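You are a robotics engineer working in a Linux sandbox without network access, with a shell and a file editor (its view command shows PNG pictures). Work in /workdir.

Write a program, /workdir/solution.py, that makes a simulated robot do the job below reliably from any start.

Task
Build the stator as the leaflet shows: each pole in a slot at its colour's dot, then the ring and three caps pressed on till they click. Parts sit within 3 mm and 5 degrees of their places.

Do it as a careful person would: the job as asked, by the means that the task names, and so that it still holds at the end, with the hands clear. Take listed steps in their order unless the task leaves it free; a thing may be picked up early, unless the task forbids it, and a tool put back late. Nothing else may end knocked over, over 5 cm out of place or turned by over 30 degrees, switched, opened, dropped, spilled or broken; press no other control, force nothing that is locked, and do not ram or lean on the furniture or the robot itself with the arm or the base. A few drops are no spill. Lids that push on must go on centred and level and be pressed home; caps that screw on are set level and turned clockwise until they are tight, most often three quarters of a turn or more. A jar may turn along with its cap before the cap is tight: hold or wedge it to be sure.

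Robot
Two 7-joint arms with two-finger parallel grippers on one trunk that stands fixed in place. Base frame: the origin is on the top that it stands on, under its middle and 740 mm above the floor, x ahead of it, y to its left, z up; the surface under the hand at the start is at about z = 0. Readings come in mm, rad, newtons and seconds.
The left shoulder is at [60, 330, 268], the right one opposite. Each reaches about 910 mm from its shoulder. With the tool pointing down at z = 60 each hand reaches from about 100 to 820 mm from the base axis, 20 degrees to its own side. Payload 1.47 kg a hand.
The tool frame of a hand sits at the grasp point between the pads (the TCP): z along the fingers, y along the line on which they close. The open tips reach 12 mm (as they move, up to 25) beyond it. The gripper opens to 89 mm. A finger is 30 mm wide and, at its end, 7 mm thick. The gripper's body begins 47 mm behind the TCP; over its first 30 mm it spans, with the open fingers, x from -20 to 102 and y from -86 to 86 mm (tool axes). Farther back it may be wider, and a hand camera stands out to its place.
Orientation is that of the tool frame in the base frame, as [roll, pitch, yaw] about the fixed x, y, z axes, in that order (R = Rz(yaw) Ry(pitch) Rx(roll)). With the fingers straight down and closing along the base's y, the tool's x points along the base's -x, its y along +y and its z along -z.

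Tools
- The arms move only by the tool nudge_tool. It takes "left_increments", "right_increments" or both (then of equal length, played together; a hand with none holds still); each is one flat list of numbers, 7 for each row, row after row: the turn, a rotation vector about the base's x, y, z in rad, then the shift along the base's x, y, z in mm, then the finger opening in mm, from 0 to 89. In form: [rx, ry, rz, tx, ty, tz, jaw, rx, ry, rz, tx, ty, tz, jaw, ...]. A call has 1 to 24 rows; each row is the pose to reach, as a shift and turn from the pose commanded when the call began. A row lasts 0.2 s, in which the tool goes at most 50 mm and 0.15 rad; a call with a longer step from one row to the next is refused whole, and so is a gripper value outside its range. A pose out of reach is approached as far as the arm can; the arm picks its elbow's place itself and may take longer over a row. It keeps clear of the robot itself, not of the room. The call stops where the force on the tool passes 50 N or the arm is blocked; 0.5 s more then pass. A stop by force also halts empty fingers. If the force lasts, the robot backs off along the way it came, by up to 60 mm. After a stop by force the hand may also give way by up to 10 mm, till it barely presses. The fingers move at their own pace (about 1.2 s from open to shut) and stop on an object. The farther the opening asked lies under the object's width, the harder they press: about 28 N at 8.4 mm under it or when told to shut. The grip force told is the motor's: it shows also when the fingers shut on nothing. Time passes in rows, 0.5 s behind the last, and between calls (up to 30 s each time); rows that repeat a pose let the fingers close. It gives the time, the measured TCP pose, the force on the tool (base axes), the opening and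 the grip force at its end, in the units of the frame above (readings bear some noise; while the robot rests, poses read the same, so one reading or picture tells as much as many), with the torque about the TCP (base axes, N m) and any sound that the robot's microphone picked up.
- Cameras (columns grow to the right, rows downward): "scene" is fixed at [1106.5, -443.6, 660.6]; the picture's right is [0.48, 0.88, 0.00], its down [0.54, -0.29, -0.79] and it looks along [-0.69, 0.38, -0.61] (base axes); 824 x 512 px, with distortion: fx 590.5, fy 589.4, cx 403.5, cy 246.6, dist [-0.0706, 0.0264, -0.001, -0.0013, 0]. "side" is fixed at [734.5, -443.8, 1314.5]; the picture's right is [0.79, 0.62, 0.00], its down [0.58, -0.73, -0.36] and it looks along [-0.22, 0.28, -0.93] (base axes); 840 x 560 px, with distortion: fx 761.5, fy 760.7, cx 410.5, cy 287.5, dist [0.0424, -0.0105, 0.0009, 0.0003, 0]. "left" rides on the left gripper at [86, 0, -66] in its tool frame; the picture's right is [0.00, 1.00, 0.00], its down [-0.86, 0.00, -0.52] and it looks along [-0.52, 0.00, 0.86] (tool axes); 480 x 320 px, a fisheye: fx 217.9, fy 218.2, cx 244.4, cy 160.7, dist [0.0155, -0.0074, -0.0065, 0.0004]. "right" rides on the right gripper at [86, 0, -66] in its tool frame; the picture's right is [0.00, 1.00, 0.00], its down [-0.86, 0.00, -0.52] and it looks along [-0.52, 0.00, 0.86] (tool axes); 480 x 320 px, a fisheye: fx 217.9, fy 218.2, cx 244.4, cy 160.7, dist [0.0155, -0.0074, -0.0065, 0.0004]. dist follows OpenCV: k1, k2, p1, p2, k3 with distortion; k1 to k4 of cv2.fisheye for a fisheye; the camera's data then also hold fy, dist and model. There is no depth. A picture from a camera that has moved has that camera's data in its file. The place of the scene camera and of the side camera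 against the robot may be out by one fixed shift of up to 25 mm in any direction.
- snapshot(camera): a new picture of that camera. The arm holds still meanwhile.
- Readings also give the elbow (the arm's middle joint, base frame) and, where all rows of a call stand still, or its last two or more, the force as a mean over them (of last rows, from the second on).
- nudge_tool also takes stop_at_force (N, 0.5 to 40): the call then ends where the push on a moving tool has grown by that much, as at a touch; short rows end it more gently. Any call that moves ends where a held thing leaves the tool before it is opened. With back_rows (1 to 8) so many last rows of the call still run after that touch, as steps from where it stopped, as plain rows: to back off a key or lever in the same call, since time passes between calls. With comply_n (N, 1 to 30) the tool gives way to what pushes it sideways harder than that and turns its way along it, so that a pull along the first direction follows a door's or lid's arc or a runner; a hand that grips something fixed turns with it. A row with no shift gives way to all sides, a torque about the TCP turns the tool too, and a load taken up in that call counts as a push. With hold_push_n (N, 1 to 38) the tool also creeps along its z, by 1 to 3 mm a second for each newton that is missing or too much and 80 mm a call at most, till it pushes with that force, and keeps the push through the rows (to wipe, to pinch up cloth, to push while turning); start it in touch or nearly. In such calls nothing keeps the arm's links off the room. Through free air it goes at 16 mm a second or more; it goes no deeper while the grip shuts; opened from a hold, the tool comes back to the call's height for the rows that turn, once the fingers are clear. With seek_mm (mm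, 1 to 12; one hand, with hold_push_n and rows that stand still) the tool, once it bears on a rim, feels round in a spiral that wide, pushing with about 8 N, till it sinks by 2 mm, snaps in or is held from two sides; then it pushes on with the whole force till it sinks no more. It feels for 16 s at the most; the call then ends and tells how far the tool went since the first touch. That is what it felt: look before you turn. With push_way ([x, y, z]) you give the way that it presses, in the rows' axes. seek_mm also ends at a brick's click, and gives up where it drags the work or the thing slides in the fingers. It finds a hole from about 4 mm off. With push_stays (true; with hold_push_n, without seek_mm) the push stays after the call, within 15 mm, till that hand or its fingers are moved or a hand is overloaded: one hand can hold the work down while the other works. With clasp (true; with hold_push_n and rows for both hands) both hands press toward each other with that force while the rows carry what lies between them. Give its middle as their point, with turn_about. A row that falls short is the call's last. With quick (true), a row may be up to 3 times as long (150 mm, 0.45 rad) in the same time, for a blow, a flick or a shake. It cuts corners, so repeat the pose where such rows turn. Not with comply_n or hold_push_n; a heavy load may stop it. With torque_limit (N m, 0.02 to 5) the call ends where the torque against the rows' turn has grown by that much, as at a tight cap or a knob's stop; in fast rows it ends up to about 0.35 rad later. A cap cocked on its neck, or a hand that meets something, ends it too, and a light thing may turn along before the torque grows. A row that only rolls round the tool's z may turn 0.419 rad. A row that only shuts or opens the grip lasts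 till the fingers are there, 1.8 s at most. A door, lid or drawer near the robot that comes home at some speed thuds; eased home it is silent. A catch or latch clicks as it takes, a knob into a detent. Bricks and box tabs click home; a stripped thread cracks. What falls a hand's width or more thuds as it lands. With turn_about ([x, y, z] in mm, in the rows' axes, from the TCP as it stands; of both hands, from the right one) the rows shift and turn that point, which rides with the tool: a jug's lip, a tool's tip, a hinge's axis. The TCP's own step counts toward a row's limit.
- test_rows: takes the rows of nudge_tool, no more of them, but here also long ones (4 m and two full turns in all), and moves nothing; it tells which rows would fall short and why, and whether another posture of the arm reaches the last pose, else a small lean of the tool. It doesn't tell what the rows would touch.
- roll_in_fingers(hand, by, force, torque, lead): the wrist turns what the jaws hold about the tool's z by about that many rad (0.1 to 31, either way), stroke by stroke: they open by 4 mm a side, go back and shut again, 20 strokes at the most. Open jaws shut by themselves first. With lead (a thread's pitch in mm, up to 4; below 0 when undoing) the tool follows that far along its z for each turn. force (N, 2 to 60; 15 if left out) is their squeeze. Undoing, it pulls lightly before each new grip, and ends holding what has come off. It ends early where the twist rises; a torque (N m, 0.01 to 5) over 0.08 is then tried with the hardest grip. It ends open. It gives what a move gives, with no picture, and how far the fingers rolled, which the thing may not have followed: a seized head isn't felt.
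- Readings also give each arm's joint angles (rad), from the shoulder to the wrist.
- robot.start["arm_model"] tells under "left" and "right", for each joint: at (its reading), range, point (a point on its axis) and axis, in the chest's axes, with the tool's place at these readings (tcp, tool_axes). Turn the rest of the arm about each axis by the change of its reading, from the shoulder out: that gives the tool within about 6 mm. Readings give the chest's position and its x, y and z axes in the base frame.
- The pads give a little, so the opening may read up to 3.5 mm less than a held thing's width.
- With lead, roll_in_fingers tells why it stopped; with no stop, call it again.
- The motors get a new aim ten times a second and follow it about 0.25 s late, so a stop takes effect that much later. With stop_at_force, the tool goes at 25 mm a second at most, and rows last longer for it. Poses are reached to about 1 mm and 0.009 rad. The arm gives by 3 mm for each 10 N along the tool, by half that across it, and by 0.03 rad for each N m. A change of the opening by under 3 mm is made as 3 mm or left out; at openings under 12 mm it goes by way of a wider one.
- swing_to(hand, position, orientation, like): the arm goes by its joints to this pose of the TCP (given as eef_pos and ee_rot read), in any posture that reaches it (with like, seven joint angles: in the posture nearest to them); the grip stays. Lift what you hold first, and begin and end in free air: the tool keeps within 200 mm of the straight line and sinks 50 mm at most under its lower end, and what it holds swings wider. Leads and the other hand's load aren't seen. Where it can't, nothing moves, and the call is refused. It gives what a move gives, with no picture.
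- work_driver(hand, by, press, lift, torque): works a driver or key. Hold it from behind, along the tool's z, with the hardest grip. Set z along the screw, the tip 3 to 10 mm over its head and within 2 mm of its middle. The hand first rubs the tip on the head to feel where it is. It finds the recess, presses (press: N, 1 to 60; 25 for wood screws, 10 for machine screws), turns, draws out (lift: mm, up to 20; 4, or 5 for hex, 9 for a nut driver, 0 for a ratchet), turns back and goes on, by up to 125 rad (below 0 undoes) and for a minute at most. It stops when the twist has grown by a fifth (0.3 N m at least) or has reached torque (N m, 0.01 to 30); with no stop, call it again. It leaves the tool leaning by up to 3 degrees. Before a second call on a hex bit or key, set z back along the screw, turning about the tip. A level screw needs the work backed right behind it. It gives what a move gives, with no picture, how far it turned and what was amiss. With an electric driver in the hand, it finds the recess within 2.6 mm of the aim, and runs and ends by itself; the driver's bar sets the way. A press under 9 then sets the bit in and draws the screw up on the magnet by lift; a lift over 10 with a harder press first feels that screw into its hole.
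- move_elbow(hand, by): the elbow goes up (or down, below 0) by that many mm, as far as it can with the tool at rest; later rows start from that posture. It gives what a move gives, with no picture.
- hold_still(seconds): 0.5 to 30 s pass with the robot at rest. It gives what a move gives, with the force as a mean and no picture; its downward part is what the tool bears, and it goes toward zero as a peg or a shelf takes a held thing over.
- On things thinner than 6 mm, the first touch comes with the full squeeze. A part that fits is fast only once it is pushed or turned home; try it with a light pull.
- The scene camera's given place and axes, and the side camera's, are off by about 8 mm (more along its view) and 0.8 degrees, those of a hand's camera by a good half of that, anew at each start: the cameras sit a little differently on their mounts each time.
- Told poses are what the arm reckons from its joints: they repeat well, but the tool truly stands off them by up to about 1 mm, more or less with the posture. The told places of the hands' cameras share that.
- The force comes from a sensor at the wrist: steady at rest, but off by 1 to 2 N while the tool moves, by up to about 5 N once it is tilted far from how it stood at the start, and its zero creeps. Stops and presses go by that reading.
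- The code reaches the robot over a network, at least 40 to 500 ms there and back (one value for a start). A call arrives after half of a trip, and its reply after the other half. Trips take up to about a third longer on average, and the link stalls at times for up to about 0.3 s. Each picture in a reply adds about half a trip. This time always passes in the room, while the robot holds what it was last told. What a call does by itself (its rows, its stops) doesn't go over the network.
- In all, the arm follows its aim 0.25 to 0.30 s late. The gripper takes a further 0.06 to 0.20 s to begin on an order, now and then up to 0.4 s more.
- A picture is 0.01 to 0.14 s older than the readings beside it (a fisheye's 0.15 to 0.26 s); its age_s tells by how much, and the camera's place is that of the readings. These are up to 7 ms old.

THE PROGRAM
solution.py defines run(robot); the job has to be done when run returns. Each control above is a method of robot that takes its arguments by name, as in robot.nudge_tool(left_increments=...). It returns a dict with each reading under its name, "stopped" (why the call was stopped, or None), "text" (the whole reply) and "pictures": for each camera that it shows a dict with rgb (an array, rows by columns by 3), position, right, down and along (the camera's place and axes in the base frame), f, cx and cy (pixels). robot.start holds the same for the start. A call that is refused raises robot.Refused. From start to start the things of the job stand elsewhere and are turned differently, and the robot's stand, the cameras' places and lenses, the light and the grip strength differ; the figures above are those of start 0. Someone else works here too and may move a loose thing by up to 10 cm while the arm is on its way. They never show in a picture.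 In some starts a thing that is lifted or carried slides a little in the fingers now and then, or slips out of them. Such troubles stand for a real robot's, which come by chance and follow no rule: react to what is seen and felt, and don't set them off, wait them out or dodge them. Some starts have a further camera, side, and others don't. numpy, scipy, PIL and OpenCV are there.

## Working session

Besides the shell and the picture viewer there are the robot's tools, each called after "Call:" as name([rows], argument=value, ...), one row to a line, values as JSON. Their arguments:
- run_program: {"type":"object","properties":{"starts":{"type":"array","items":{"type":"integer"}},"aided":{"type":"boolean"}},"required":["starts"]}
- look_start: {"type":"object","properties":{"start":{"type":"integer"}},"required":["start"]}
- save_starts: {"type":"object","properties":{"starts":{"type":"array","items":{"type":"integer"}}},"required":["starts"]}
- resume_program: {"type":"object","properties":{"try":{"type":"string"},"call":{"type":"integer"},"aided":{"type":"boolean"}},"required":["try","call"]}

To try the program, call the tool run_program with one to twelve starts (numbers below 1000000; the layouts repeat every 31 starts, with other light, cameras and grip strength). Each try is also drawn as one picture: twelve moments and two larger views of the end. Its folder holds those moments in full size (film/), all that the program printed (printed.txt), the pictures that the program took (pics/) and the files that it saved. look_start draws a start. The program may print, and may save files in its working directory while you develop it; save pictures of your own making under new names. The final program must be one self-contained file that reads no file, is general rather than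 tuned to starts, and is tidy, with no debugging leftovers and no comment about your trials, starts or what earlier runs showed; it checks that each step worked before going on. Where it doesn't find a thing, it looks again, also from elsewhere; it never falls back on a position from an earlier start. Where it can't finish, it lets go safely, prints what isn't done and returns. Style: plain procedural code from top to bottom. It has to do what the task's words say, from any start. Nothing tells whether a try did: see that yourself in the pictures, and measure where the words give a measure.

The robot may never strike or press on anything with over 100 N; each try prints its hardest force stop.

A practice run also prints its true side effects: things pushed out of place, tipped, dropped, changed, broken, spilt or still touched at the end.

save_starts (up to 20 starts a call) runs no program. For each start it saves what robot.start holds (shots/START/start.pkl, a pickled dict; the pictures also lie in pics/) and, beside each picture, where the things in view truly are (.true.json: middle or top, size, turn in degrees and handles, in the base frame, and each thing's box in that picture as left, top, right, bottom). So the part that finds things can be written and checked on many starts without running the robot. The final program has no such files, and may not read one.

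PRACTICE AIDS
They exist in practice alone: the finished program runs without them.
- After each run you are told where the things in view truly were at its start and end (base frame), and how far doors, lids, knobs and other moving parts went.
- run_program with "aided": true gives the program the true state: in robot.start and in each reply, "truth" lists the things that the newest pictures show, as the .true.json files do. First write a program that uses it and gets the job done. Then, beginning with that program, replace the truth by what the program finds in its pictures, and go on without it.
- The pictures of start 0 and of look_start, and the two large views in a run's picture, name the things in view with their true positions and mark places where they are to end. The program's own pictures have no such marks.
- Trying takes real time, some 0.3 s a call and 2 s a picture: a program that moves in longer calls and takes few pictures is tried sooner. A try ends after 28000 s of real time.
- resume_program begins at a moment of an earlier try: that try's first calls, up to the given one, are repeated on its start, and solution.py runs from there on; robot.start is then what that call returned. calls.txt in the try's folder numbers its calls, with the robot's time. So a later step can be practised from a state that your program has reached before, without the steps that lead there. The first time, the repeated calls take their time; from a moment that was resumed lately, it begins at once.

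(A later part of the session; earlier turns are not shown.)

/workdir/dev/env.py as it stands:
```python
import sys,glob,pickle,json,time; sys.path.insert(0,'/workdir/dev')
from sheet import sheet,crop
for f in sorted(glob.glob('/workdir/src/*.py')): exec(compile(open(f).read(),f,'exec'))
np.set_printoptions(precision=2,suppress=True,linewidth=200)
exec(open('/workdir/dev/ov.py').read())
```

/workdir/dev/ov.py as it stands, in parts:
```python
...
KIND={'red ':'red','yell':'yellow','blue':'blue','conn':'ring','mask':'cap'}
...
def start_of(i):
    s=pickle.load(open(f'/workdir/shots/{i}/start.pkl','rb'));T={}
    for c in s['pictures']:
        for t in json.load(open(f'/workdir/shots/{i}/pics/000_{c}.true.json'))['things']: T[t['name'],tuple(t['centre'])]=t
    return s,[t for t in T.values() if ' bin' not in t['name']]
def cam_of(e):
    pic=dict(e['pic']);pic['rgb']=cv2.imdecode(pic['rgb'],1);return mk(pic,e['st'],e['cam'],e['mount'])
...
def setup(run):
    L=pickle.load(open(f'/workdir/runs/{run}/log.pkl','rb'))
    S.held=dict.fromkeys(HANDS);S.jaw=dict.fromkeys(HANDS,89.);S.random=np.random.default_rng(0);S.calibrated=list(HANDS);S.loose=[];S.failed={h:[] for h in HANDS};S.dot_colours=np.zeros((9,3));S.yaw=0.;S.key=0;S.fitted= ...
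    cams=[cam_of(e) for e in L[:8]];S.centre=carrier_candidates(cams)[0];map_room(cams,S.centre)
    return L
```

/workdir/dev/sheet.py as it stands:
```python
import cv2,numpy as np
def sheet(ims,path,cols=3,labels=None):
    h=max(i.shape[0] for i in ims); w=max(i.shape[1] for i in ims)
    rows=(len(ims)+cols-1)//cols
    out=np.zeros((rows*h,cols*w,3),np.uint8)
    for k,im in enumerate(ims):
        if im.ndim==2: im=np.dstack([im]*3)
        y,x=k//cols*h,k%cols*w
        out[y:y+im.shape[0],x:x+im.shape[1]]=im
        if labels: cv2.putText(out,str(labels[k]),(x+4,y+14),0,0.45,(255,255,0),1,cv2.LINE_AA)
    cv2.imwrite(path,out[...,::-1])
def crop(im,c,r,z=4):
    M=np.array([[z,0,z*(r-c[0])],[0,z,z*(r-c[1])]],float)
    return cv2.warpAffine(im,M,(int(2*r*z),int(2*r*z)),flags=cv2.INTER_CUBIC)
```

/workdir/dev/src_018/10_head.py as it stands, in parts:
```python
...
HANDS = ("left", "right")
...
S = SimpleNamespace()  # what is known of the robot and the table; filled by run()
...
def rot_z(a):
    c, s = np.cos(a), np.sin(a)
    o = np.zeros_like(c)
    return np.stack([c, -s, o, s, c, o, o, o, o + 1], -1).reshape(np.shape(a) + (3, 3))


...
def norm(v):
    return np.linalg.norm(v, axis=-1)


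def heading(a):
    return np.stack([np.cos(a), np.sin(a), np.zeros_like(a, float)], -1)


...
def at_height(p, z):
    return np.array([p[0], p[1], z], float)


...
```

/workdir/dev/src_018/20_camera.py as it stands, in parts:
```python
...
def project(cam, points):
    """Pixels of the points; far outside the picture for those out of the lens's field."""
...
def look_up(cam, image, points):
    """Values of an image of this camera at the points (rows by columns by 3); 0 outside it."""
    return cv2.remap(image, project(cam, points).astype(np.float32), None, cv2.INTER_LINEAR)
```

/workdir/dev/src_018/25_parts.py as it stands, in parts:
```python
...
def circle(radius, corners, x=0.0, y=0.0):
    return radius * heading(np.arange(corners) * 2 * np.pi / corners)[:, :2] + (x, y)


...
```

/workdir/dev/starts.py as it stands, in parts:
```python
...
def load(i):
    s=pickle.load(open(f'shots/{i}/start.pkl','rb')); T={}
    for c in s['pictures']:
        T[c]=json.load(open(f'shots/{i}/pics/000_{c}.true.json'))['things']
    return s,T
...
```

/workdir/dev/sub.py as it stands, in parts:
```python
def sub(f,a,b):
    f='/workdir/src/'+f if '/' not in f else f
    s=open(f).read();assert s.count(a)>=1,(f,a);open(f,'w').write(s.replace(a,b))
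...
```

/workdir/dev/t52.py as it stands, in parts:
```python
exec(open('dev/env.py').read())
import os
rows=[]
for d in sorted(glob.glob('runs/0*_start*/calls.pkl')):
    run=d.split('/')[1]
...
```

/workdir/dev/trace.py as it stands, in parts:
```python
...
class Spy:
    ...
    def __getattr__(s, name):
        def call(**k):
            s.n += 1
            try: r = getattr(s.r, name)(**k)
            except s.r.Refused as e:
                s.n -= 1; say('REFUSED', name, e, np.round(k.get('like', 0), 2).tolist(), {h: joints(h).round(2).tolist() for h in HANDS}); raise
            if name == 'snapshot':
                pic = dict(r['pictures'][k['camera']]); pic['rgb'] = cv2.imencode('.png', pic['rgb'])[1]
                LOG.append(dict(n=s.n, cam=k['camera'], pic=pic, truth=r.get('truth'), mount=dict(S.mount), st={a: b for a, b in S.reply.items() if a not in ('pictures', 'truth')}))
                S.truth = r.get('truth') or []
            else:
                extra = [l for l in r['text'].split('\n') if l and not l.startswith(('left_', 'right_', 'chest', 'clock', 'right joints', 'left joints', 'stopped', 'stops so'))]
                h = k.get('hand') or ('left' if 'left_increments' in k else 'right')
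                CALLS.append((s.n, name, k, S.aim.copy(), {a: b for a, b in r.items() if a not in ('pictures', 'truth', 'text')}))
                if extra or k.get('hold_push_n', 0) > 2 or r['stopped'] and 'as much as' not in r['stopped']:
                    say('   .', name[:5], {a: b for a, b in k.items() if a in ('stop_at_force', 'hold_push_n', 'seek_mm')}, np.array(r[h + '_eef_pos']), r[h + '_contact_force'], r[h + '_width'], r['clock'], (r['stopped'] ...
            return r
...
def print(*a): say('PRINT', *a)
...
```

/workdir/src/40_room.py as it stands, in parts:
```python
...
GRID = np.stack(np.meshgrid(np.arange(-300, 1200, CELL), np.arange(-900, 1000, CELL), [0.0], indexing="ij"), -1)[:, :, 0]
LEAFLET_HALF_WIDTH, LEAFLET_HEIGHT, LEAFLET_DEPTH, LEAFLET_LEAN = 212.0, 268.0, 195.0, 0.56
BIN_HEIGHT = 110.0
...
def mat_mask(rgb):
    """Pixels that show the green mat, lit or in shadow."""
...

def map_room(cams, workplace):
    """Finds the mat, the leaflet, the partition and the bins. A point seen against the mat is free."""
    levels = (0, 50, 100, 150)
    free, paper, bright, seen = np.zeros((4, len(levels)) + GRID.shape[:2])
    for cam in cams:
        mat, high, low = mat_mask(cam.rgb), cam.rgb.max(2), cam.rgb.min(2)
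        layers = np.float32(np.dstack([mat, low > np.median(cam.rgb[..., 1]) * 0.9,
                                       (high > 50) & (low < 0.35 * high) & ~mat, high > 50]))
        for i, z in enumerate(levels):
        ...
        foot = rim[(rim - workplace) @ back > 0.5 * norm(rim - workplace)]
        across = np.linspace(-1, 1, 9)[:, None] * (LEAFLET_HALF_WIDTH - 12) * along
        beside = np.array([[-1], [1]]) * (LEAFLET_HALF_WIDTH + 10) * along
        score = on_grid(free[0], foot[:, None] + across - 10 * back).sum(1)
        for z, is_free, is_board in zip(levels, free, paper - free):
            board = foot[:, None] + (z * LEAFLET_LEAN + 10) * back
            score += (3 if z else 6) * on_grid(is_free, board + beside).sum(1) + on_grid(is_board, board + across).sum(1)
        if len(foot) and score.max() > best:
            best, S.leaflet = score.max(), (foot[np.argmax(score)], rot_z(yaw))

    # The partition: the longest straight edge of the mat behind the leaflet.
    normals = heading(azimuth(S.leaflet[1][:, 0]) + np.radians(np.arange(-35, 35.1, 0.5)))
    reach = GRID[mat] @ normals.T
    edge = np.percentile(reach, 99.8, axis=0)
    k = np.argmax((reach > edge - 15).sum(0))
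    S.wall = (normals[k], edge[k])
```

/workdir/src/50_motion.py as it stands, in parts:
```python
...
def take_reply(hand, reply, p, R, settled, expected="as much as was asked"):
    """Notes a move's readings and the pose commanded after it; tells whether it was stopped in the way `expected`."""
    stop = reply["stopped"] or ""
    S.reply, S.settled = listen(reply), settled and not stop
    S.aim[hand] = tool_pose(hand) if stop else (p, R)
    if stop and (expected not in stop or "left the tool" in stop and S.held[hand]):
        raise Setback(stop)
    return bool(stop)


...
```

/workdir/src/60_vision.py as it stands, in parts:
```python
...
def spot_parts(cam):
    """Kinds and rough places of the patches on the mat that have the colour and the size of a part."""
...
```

```bash
cd /workdir; cat > dev/drops.py <<'E'
exec(open('dev/env.py').read())
for d in sorted(glob.glob('runs/0*_start*/calls.pkl')):
    run=d.split('/')[1]
    if run[:3]<sys.argv[1]: continue
    C=pickle.load(open(d,'rb')); L=pickle.load(open(d.replace('calls','log'),'rb'))
    car=[t for e in L for t in e['truth'] or [] if 'carrier' in t['name']]
    if not car: continue
    c=np.array(car[-1]['centre'][:2]); out=[]
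    for k,(n,name,kw,aim,r) in enumerate(C):
        if 'left the tool' in (r['stopped'] or ''):
            h='left' if '(left' in r['stopped'] else 'right'; p=np.array(r[h+'_eef_pos'])
            out.append(f"{n}:{name[0]} w{C[k-1][4][h+'_width']:.0f}>{r[h+'_width']:.0f} d{norm(p[:2]-c):.0f} z{p[2]:.0f}")
    if out: print(run,' | '.join(out))
E
python dev/drops.py 011; sed -n '/==== yellow/,$p' runs/021_start17/trace.txt | awk '/==== yellow/{c++} c==3' | head -22 | cut -c1-200
```

```text
012_start2 540:s w24>0 d195 z191
012_start5 190:s w23>0 d108 z181
013_start11 316:n w24>0 d211 z160
013_start15 97:s w24>0 d47 z161
013_start2 88:n w24>0 d154 z160 | 418:n w24>0 d41 z103
013_start5 89:s w23>0 d351 z163 | 106:n w64>0 d346 z40 | 126:n w0>0 d349 z76 | 159:n w0>0 d342 z58 | 180:n w61>0 d351 z36 | 182:n w0>0 d351 z75 | 206:n w0>0 d352 z93 | 226:n w61>0 d351 z36
018_start13 168:n w24>0 d434 z160
018_start18 283:n w24>0 d152 z160 | 318:n w39>1 d195 z160
018_start22 221:n w24>0 d170 z141 | 249:n w24>0 d182 z139 | 426:n w24>0 d197 z150
018_start29 218:n w24>0 d245 z139 | 285:s w36>0 d368 z148 | 445:n w0>0 d42 z159 | 537:s w37>0 d385 z185 | 680:n w24>0 d261 z128
018_start3 183:n w24>0 d41 z126
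018_start5 172:s w23>0 d454 z214
021_start13 329:n w24>0 d202 z123 | 428:n w46>43 d1 z85
021_start17 92:n w36>0 d418 z81 | 114:s w24>0 d45 z161 | 233:n w24>0 d306 z140 | 359:s w37>0 d247 z139 | 412:n w24>0 d353 z158 | 567:s w24>0 d102 z161 | 633:s w24>0 d49 z160 | 781:n w24>0 d352 z139
021_start18 277:n w24>0 d191 z154 | 502:n w45>42 d0 z85
021_start19 414:n w45>43 d0 z86
021_start23 425:n w45>42 d1 z85
021_start27 412:n w46>43 d2 z85 | 440:s w13>0 d341 z349
021_start29 398:s w24>0 d159 z160 | 445:s w24>0 d231 z425 | 494:s w38>0 d366 z233 | 614:n w45>42 d2 z85
021_start3 521:n w43>42 d23 z104
021_start4 416:n w45>42 d0 z85
021_start5 305:n w24>0 d223 z134 | 502:n w46>43 d1 z85
021_start6 471:n w45>42 d1 z85
021_start8 423:n w45>43 d1 z86
 617 install -> ==== yellow 1 clock 1192.9 cpu 179
 622 match_part -> blue [ 448.7 -396.1   19. ] y-142.6 up1.0 mis0.07 mk0.8 li1.00 blue[449, -395, 19]y-142t0
 622 pick_up right cost 2.7 index 8 tilt 0>0 [ 0.  -1.1 37.5]
 626 match_part -> blue [ 449.  -395.2   19. ] y-143.1 up1.0 mis0.08 mk1.0 li0.95 blue[449, -395, 19]y-142t0
 628 match_part -> blue [ 448.7 -395.5   19. ] y-143.1 up1.0 mis0.12 mk1.0 li1.05 blue[449, -395, 19]y-142t0
 632 pick_up -> held [ 0.1 -1.1 37.8] w23.7 clock 1220.5
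 633    . swing {} [ 373.7 -273.3  160.5] [0.8, 0.2, 0.0] 0.0 1223.1  the held thing left the  []
 633 PRINT blue pole: stopped (right hand): the held thing left the tool; the commanded pose is now the measured one; trying again.
 640 locate_carrier -> True [341.84, -236.2] -9.38 stat[342, -236, 32]y-39t0
 643 locate_carrier -> True [341.89, -236.69] -9.26 stat[342, -236, 32]y-39t0
 649 locate_carrier -> True [341.31, -236.29] -9.25 stat[342, -236, 32]y-39t0
 658 locate_carrier -> True [342.25, -235.81] -9.26 stat[342, -236, 32]y-39t0
 658 find_stray -> blue [ 379.8 -278.3   31. ] votes 0.52 views 4 blue[378, -277, 30]y-54t90
 658 plan_pinch -> right cost 30.6 [ 379.8 -278.3   76. ] open 64
 664 PRINT blue pole: the fingers shut on nothing; trying again.
 668 locate_carrier -> True [341.98, -236.3] -9.28 stat[342, -236, 32]y-39t0
 675 locate_carrier -> True [341.08, -235.85] -9.14 stat[342, -236, 32]y-39t0
 684 locate_carrier -> True [342.65, -235.84] -9.27 stat[342, -236, 32]y-39t0
 687 locate_carrier -> True [342.06, -236.18] -9.23 stat[342, -236, 32]y-39t0
 687 find_stray -> blue [ 377.1 -276.2   35. ] votes 0.53 views 4 blue[378, -277, 30]y-54t90
 687 plan_pinch -> right cost 26.6 [ 377.1 -276.2   76. ] open 64
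 693 PRINT blue pole: the fingers shut on nothing; trying again.
```

```bash
cd /workdir; cp -r src dev/src_021; cat dev/bench.py dev/t43.py; cat > dev/t53.py <<'E'
exec(open('dev/env.py').read())
done=set();E=[]
for d in sorted(glob.glob('runs/0*_start*/log.pkl'))[::-1]:
    run=d.split('/')[1]; i=int(run.split('start')[1])
    if len(pickle.load(open(d,'rb')))<30 or (i in done): continue
    t0=time.time();L=setup(run); done.add(i)
    t=[t for t in start_of(i%31)[1] if 'leaf' in t['name']][0]
    a=np.radians(t['yaw']); foot=at_height(t['centre'],0)-96.5*heading(a+np.pi/2)
    ends=foot+np.array([[-210],[210]])*heading(a)
    loc=(ends-S.leaflet[0])@S.leaflet[1]
    print(run,'back',loc[:,0].round(),'along',(loc[:,1]-[210,-210]).round(),f'{time.time()-t0:.1f}s')
E
python dev/t53.py
```

```text
exec(open('dev/env.py').read())
def prepare(run):
    L=setup(run);e=L[20];S.reply=dict(e['st']);S.resting={h:resting_postures(h) for h in HANDS}
    for h in HANDS:
        q=S.resting[h];S.reply[h+'_joint angles']=q[np.argmin(effort(h,q,q)+abs(q[:,0]))]
    car=[t for e in L for t in (e['truth'] or []) if 'carrier' in t['name']][0];S.centre=at_height(car['centre'],0);S.yaw=np.radians(car['yaw']-90);return L
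def make(kind,rest,xy,yaw):
    part=SimpleNamespace(kind=kind);sh=SHAPES[kind];part.p,part.R=resting(sh,sh.rests[rest],xy,yaw);part.things=obstacles();return part
class Done(Exception): pass
def pick_up(grip,part): S.grip=grip;raise Done
def attempt(part,places):
    t0=time.process_time()
    g=plan_fitting(part,places) if part.R[2,2]>0.7 else None
    if g: return 'fit',g,time.process_time()-t0
    try: rearrange(part,places)
    except Done: return 'move',S.grip,time.process_time()-t0
    except Setback: return 'NONE',None,time.process_time()-t0
def show(r,part):
    g=r[1];R=g and part.R@g.hold.R.T
    return f'{r[0]} {r[2]:.1f}s'+(f' {g.hand} cost {g.cost:.1f} yaw {np.degrees(azimuth(R[:,0])):.0f} tilt {np.degrees(np.arcsin(R[2,0])):.0f}>{np.degrees(getattr(g,"tilt",0)):.0f} open {g.opening:.0f}' if g else '')
exec(open('dev/bench.py').read())
from multiprocessing import Pool
def job(a):
    run,seed=a;prepare(run);rng=np.random.default_rng(seed);out=[];t0=time.process_time()
    while time.process_time()-t0<float(sys.argv[1]):
        zone=rng.choice(['mast','col','wall','leaf','far','carrier'])
        a=rng.uniform(-np.pi,np.pi)
        if zone=='mast': xy=rng.uniform(76,120)*heading(a)
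        elif zone=='col': xy=at_height(SHOULDER[rng.choice(HANDS)],0)+rng.uniform(88,130)*heading(a)
        elif zone=='wall': xy=rng.uniform(0,800)*np.array([1,0,0])+rng.uniform(-800,800)*np.array([0,1,0]);xy=xy+S.wall[0]*(S.wall[1]-xy@S.wall[0]-rng.uniform(25,90))
        elif zone=='leaf': xy=S.leaflet[0]+S.leaflet[1]@(-rng.uniform(20,60),rng.uniform(-230,230),0)
        elif zone=='carrier': xy=S.centre+rng.uniform(95,110)*heading(a)
        else: xy=at_height(SHOULDER[rng.choice(HANDS)],0)+rng.uniform(700,880)*heading(a/2)
        if on_grid(S.mat_depth,xy)<15 and not near_robot(xy,130) or on_grid(S.to_mat,xy)>30 or to_leaflet(at_height(xy,15))<15 or min(norm((xy-s)[:2]) for s in SHOULDER.values())>880 or norm(xy-S.centre)<95 or norm(xy-S.centre)>650: continue
        kind,rest=[('red',0),('red',0),('red',2),('red',4),('red',1),('cap',0),('cap',2),('ring',0),('ring',1)][rng.integers(9)]
        part=make(kind,rest,xy,rng.uniform(-3.14,3.14));r=attempt(part,[0,3,6] if kind=='red' else [0])
        out.append((zone,r[0],r[2],f'{run[-7:]} {zone} {kind}{rest} {xy[:2].round(0)} '+show(r,part)+f' wall {S.wall[1]-xy@S.wall[0]:.0f} leaf {to_leaflet(at_height(xy,15)):.0f} sh {min(norm((xy-s)[:2]) for s in SHOULDER.values()):.0f} bins {on_grid(S.to_bins,xy):.0f}'))
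    return out
with Pool(2) as P: R=sum(P.map(job,[(r,i) for i,r in enumerate(['018_start20','018_start13','018_start5','018_start8','018_start1','018_start18','013_start2','018_start3'])]),[])
for z in('mast','col','wall','leaf','far','carrier'):
    r=[x for x in R if x[0]==z];print(z,len(r),{k:sum(x[1]==k for x in r) for k in('fit','move','NONE')},'cpu',np.percentile([x[2] for x in r] or [0],[50,100]))
print('\n'.join(x[3] for x in R if x[1]=='NONE'))
021_start8 back [  9. -20.] along [ 9. 10.] 2.8s
021_start6 back [ 0. -7.] along [-4. -4.] 2.6sTraceback (most recent call last):
  File "/workdir/dev/t53.py", line 7, in <module>
    t=[t for t in start_of(i%31)[1] if 'leaf' in t['name']][0]
      ~~~~~~~~~~~~~~~~~~~~~~~~~~~~~~~~~~~~~~~~~~~~~~~~~~~~~^^^
IndexError: list index out of range
```

```bash
cd /workdir; sed -i "s/    t=\[t for t in start_of(i%31)\[1\] if 'leaf' in t\['name'\]\]\[0\]/    t=([t for e in L for t in e['truth'] or [] if 'leaf' in t['name']]+[None])[0]\n    if not t: continue/" dev/t53.py; python dev/t53.py | paste - - 
```

```text
021_start8 back [  9. -20.] along [ 9. 10.] 2.6s	021_start6 back [ 0. -7.] along [-4. -4.] 2.0s
021_start5 back [ 10. -34.] along [13. 15.] 2.5s	021_start4 back [-1. -8.] along [-3. -3.] 2.6s
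021_start3 back [-8. -1.] along [2. 2.] 3.2s	021_start29 back [-12. -12.] along [-2. -2.] 2.9s
021_start27 back [-30.  13.] along [-8. -5.] 2.6s	021_start23 back [-18.   4.] along [-6. -5.] 2.1s
021_start19 back [-16.   6.] along [-8. -8.] 2.0s	021_start18 back [-5. -5.] along [-3. -3.] 2.4s
021_start17 back [-18. -11.] along [-2. -2.] 3.5s	021_start13 back [-27.   9.] along [-9. -8.] 2.9s
018_start26 back [-11.  -4.] along [1. 1.] 2.6s	018_start24 back [-17.  -9.] along [-9. -9.] 2.4s
018_start22 back [ -6. -13.] along [3. 3.] 2.2s	018_start20 back [-11.   4.] along [2. 2.] 2.6s
018_start15 back [  6. -16.] along [6. 7.] 2.5s	018_start1 back [-24.   5.] along [-7. -6.] 2.4s
013_start7 back [-32.  19.] along [-14. -11.] 2.1s	013_start2 back [-9. -2.] along [-4. -4.] 2.4s
013_start11 back [-23.   6.] along [-4. -3.] 2.1s	013_start0 back [-10.   4.] along [-3. -2.] 2.4s
011_start12 back [-13.   1.] along [-1. -1.] 2.5s	
```

```bash
cd /workdir; cat dev/sub.py; python - <<'E'
exec(open('dev/sub.py').read())
sub('src/40_room.py','''def map_room(cams, workplace):''','''def fit_leaflet(cams):
    """Moves the leaflet's outline onto the edge between paper and mat in the pictures."""
    slope = np.array([LEAFLET_LEAN, 0, 1]) / np.hypot(1, LEAFLET_LEAN)
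    # Points of the outline, each with its directions onto the paper and onto the mat.
    edge, inwards, outwards = np.moveaxis(np.array(
        [((0, along, 0), slope, (-1, 0, 0)) for along in np.linspace(-200, 200, 17)]
        + [(up * slope + (0, side * LEAFLET_HALF_WIDTH, 0), (0, -side, 0), (0, side, 0))
           for up in range(15, 160, 25) for side in (-1, 1)]), 1, 0)
    layers = [cv2.GaussianBlur(np.float32(np.dstack([mat, cam.valid & ~mat])), (0, 0), 0.7)
              for cam in cams for mat in [mat_mask(cam.rgb)]]
    shifts = np.stack(np.meshgrid(*[np.arange(-2, 3)] * 3), -1).reshape(-1, 3)
    for step in (10, 10, 5, 2.5, 1.2):
        foot, axes = S.leaflet
        feet, turned = foot + step * shifts[:, :2] @ axes.T[:2], rot_z(step * shifts[:, 2] / 200) @ axes
        paper, mat = (feet[:, None] + np.vstack([edge + reach * step * way for reach in (0.5, 1, 2)]) @ np.swapaxes(turned, 1, 2)
                      for way in (inwards, outwards))
        best = np.argmax(sum((look_up(cam, layer, paper)[..., 1] * look_up(cam, layer, mat)[..., 0]).sum(1)
                             for cam, layer in zip(cams, layers)) - 1e-3 * norm(shifts))
        S.leaflet = (feet[best], turned[best])


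def map_room(cams, workplace):''')
sub('src/40_room.py','''            best, S.leaflet = score.max(), (foot[np.argmax(score)], rot_z(yaw))
''','''            best, S.leaflet = score.max(), (foot[np.argmax(score)], rot_z(yaw))
    fit_leaflet(cams)
''')
sub('src/40_room.py','212.0, 268.0','210.0, 268.0')
E
python dev/t53.py | paste - - 
```

```text
def sub(f,a,b):
    f='/workdir/src/'+f if '/' not in f else f
    s=open(f).read();assert s.count(a)>=1,(f,a);open(f,'w').write(s.replace(a,b))
def swap(f,a,b,new):
    f='/workdir/src/'+f;s=open(f).read();i=s.index(a);j=s.index(b,i+1) if b else len(s);open(f,'w').write(s[:i]+new+s[j:])
021_start8 back [5. 5.] along [4. 4.] 3.3s	021_start6 back [3. 5.] along [1. 1.] 2.8s
021_start5 back [ 1. -1.] along [8. 8.] 3.4s	021_start4 back [8. 8.] along [1. 1.] 3.0s
021_start3 back [5. 5.] along [-3. -3.] 3.7s	021_start29 back [6. 1.] along [2. 2.] 3.5s
021_start27 back [-1.  0.] along [-5. -5.] 2.8s	021_start23 back [3. 4.] along [-2. -2.] 2.6s
021_start19 back [ 6. -4.] along [5. 6.] 2.9s	021_start18 back [-2. 11.] along [-2. -2.] 2.8s
021_start17 back [-2.  7.] along [-5. -5.] 2.7s	021_start13 back [5. 5.] along [2. 2.] 3.2s
018_start26 back [3. 2.] along [-1. -1.] 2.4s	018_start24 back [-0. -1.] along [-5. -5.] 2.5s
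018_start22 back [3. 3.] along [1. 1.] 2.6s	018_start20 back [1. 4.] along [-3. -3.] 2.3s
018_start15 back [ 0. -0.] along [2. 2.] 2.3s	018_start1 back [-4.  1.] along [-2. -2.] 2.7s
013_start7 back [-0.  6.] along [-4. -4.] 2.8s	013_start2 back [2. 4.] along [0. 0.] 2.3s
013_start11 back [6. 6.] along [12. 12.] 2.3s	013_start0 back [ 4. -2.] along [7. 7.] 2.1s
011_start12 back [-1. -1.] along [3. 3.] 3.3s	
```

```bash
cd /workdir; python - <<'E'
s=open('dev/t53.py').read()
s=s.replace("    a=np.radians","    fit_leaflet([cam_of({**e,'mount':L[-1]['mount']}) for e in L[:int(sys.argv[1])] if e['cam'] in HANDS])\n    a=np.radians")
open('dev/t54.py','w').write(s)
E
python dev/t54.py 8 | paste - - - | sed 's/_start/_/g' & python dev/t54.py 26 > /tmp/b.txt; wait; echo; cat /tmp/b.txt | paste - - - | sed 's/_start/_/g'
```

```text
021_8 back [1. 3.] along [-1. -1.] 3.1s	021_6 back [4. 3.] along [2. 2.] 3.8s	021_5 back [ 2. -2.] along [8. 8.] 3.3s
021_4 back [3. 3.] along [-3. -3.] 2.9s	021_3 back [ 3. -0.] along [-6. -6.] 3.8s	021_29 back [1. 4.] along [-2. -2.] 3.5s
021_27 back [-1.  3.] along [-4. -4.] 2.9s	021_23 back [2. 3.] along [-2. -2.] 2.6s	021_19 back [ 2. -0.] along [-3. -3.] 2.7s
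021_18 back [3. 0.] along [-3. -3.] 2.7s	021_17 back [0. 4.] along [-3. -3.] 4.1s	021_13 back [0. 3.] along [-3. -3.] 3.4s
018_26 back [4. 1.] along [-2. -1.] 2.8s	018_24 back [2. 2.] along [-3. -3.] 2.8s	018_22 back [1. 1.] along [-4. -4.] 2.9s
018_20 back [ 1. -1.] along [-2. -2.] 3.2s	018_15 back [ 0. -0.] along [-3. -3.] 3.0s	018_1 back [-0.  4.] along [-4. -4.] 3.4s
013_7 back [-2.  3.] along [-4. -4.] 2.8s	013_2 back [1. 3.] along [-3. -3.] 2.7s	013_11 back [ 2. -0.] along [-0. -0.] 3.0s
013_0 back [3. 2.] along [-3. -3.] 2.8s	011_12 back [ 1. -1.] along [-1. -1.] 2.8s	

021_8 back [-0. -0.] along [-3. -3.] 4.2s	021_6 back [1. 3.] along [3. 3.] 3.8s	021_5 back [ 2. -2.] along [4. 4.] 3.7s
021_4 back [1. 2.] along [2. 2.] 4.2s	021_3 back [1. 1.] along [2. 2.] 5.9s	021_29 back [1. 4.] along [2. 2.] 3.5s
021_27 back [-3.  2.] along [-5. -5.] 3.5s	021_23 back [ 1. -1.] along [-2. -2.] 3.8s	021_19 back [-0. -3.] along [-4. -4.] 4.3s
021_18 back [ 0. -2.] along [-2. -2.] 4.3s	021_17 back [-1.  3.] along [-3. -3.] 4.8s	021_13 back [-1.  1.] along [3. 3.] 3.7s
018_26 back [ 3. -1.] along [5. 5.] 3.7s	018_24 back [ 2. -1.] along [3. 3.] 3.7s	018_22 back [-1. -0.] along [-4. -4.] 4.3s
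018_20 back [ 1. -3.] along [4. 4.] 4.7s	018_15 back [-1. -2.] along [-3. -3.] 4.5s	018_1 back [-0.  2.] along [-5. -5.] 3.3s
013_7 back [-1.  0.] along [-4. -4.] 3.8s	013_2 back [1. 3.] along [3. 3.] 4.1s	013_11 back [ 2. -3.] along [-1. -1.] 3.9s
013_0 back [ 3. -1.] along [-3. -3.] 3.5s	011_12 back [ 2. -3.] along [3. 3.] 3.9s	
```

```bash
cd /workdir; sed -i 's/= 210.0, 268.0/= 213.0, 268.0/' src/40_room.py; cat > dev/t55.py <<'E'
exec(open('dev/env.py').read())
ims=[];lab=[];count={}
for run in sys.argv[2:]:
    L=setup(run);S.mount=L[-1]['mount'];S.reply=L[-1]['st']
    car=[t for e in L for t in (e['truth'] or []) if 'carrier' in t['name']][0];S.centre=at_height(car['centre'],0)
    for e in L[::int(sys.argv[1])]:
        cam=cam_of(e)
        for s in spot_parts(cam):
            T=[t for t in e['truth'] or [] if KIND.get(t['name'][:4])==s.kind and ' bin' not in t['name'] and norm(np.array(t['centre'][:2])-s.p[:2])<25+0.04*s.distance]
            count[s.kind,bool(T)]=count.get((s.kind,bool(T)),0)+1
            if not T:
                im=crop(cam.rgb,project(cam,s.p),30,1.8);cv2.circle(im,(54,54),14,(255,0,255),1);ims.append(im);lab.append(f'{s.kind[:3]} {e["cam"][:2]} {s.distance:.0f}')
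print(count)
k=np.sort(np.random.default_rng(0).permutation(len(ims))[:84]);sheet([ims[i] for i in k],'view/ph.png',12,[lab[i] for i in k])
E
python dev/t55.py 2 021_start27 021_start23 021_start5 021_start17
```

```text
{('red', True): 237, ('yellow', True): 310, ('blue', True): 353, ('cap', True): 675, ('ring', True): 225, ('yellow', False): 178, ('cap', False): 139, ('blue', False): 74, ('red', False): 14, ('ring', False): 100}
```

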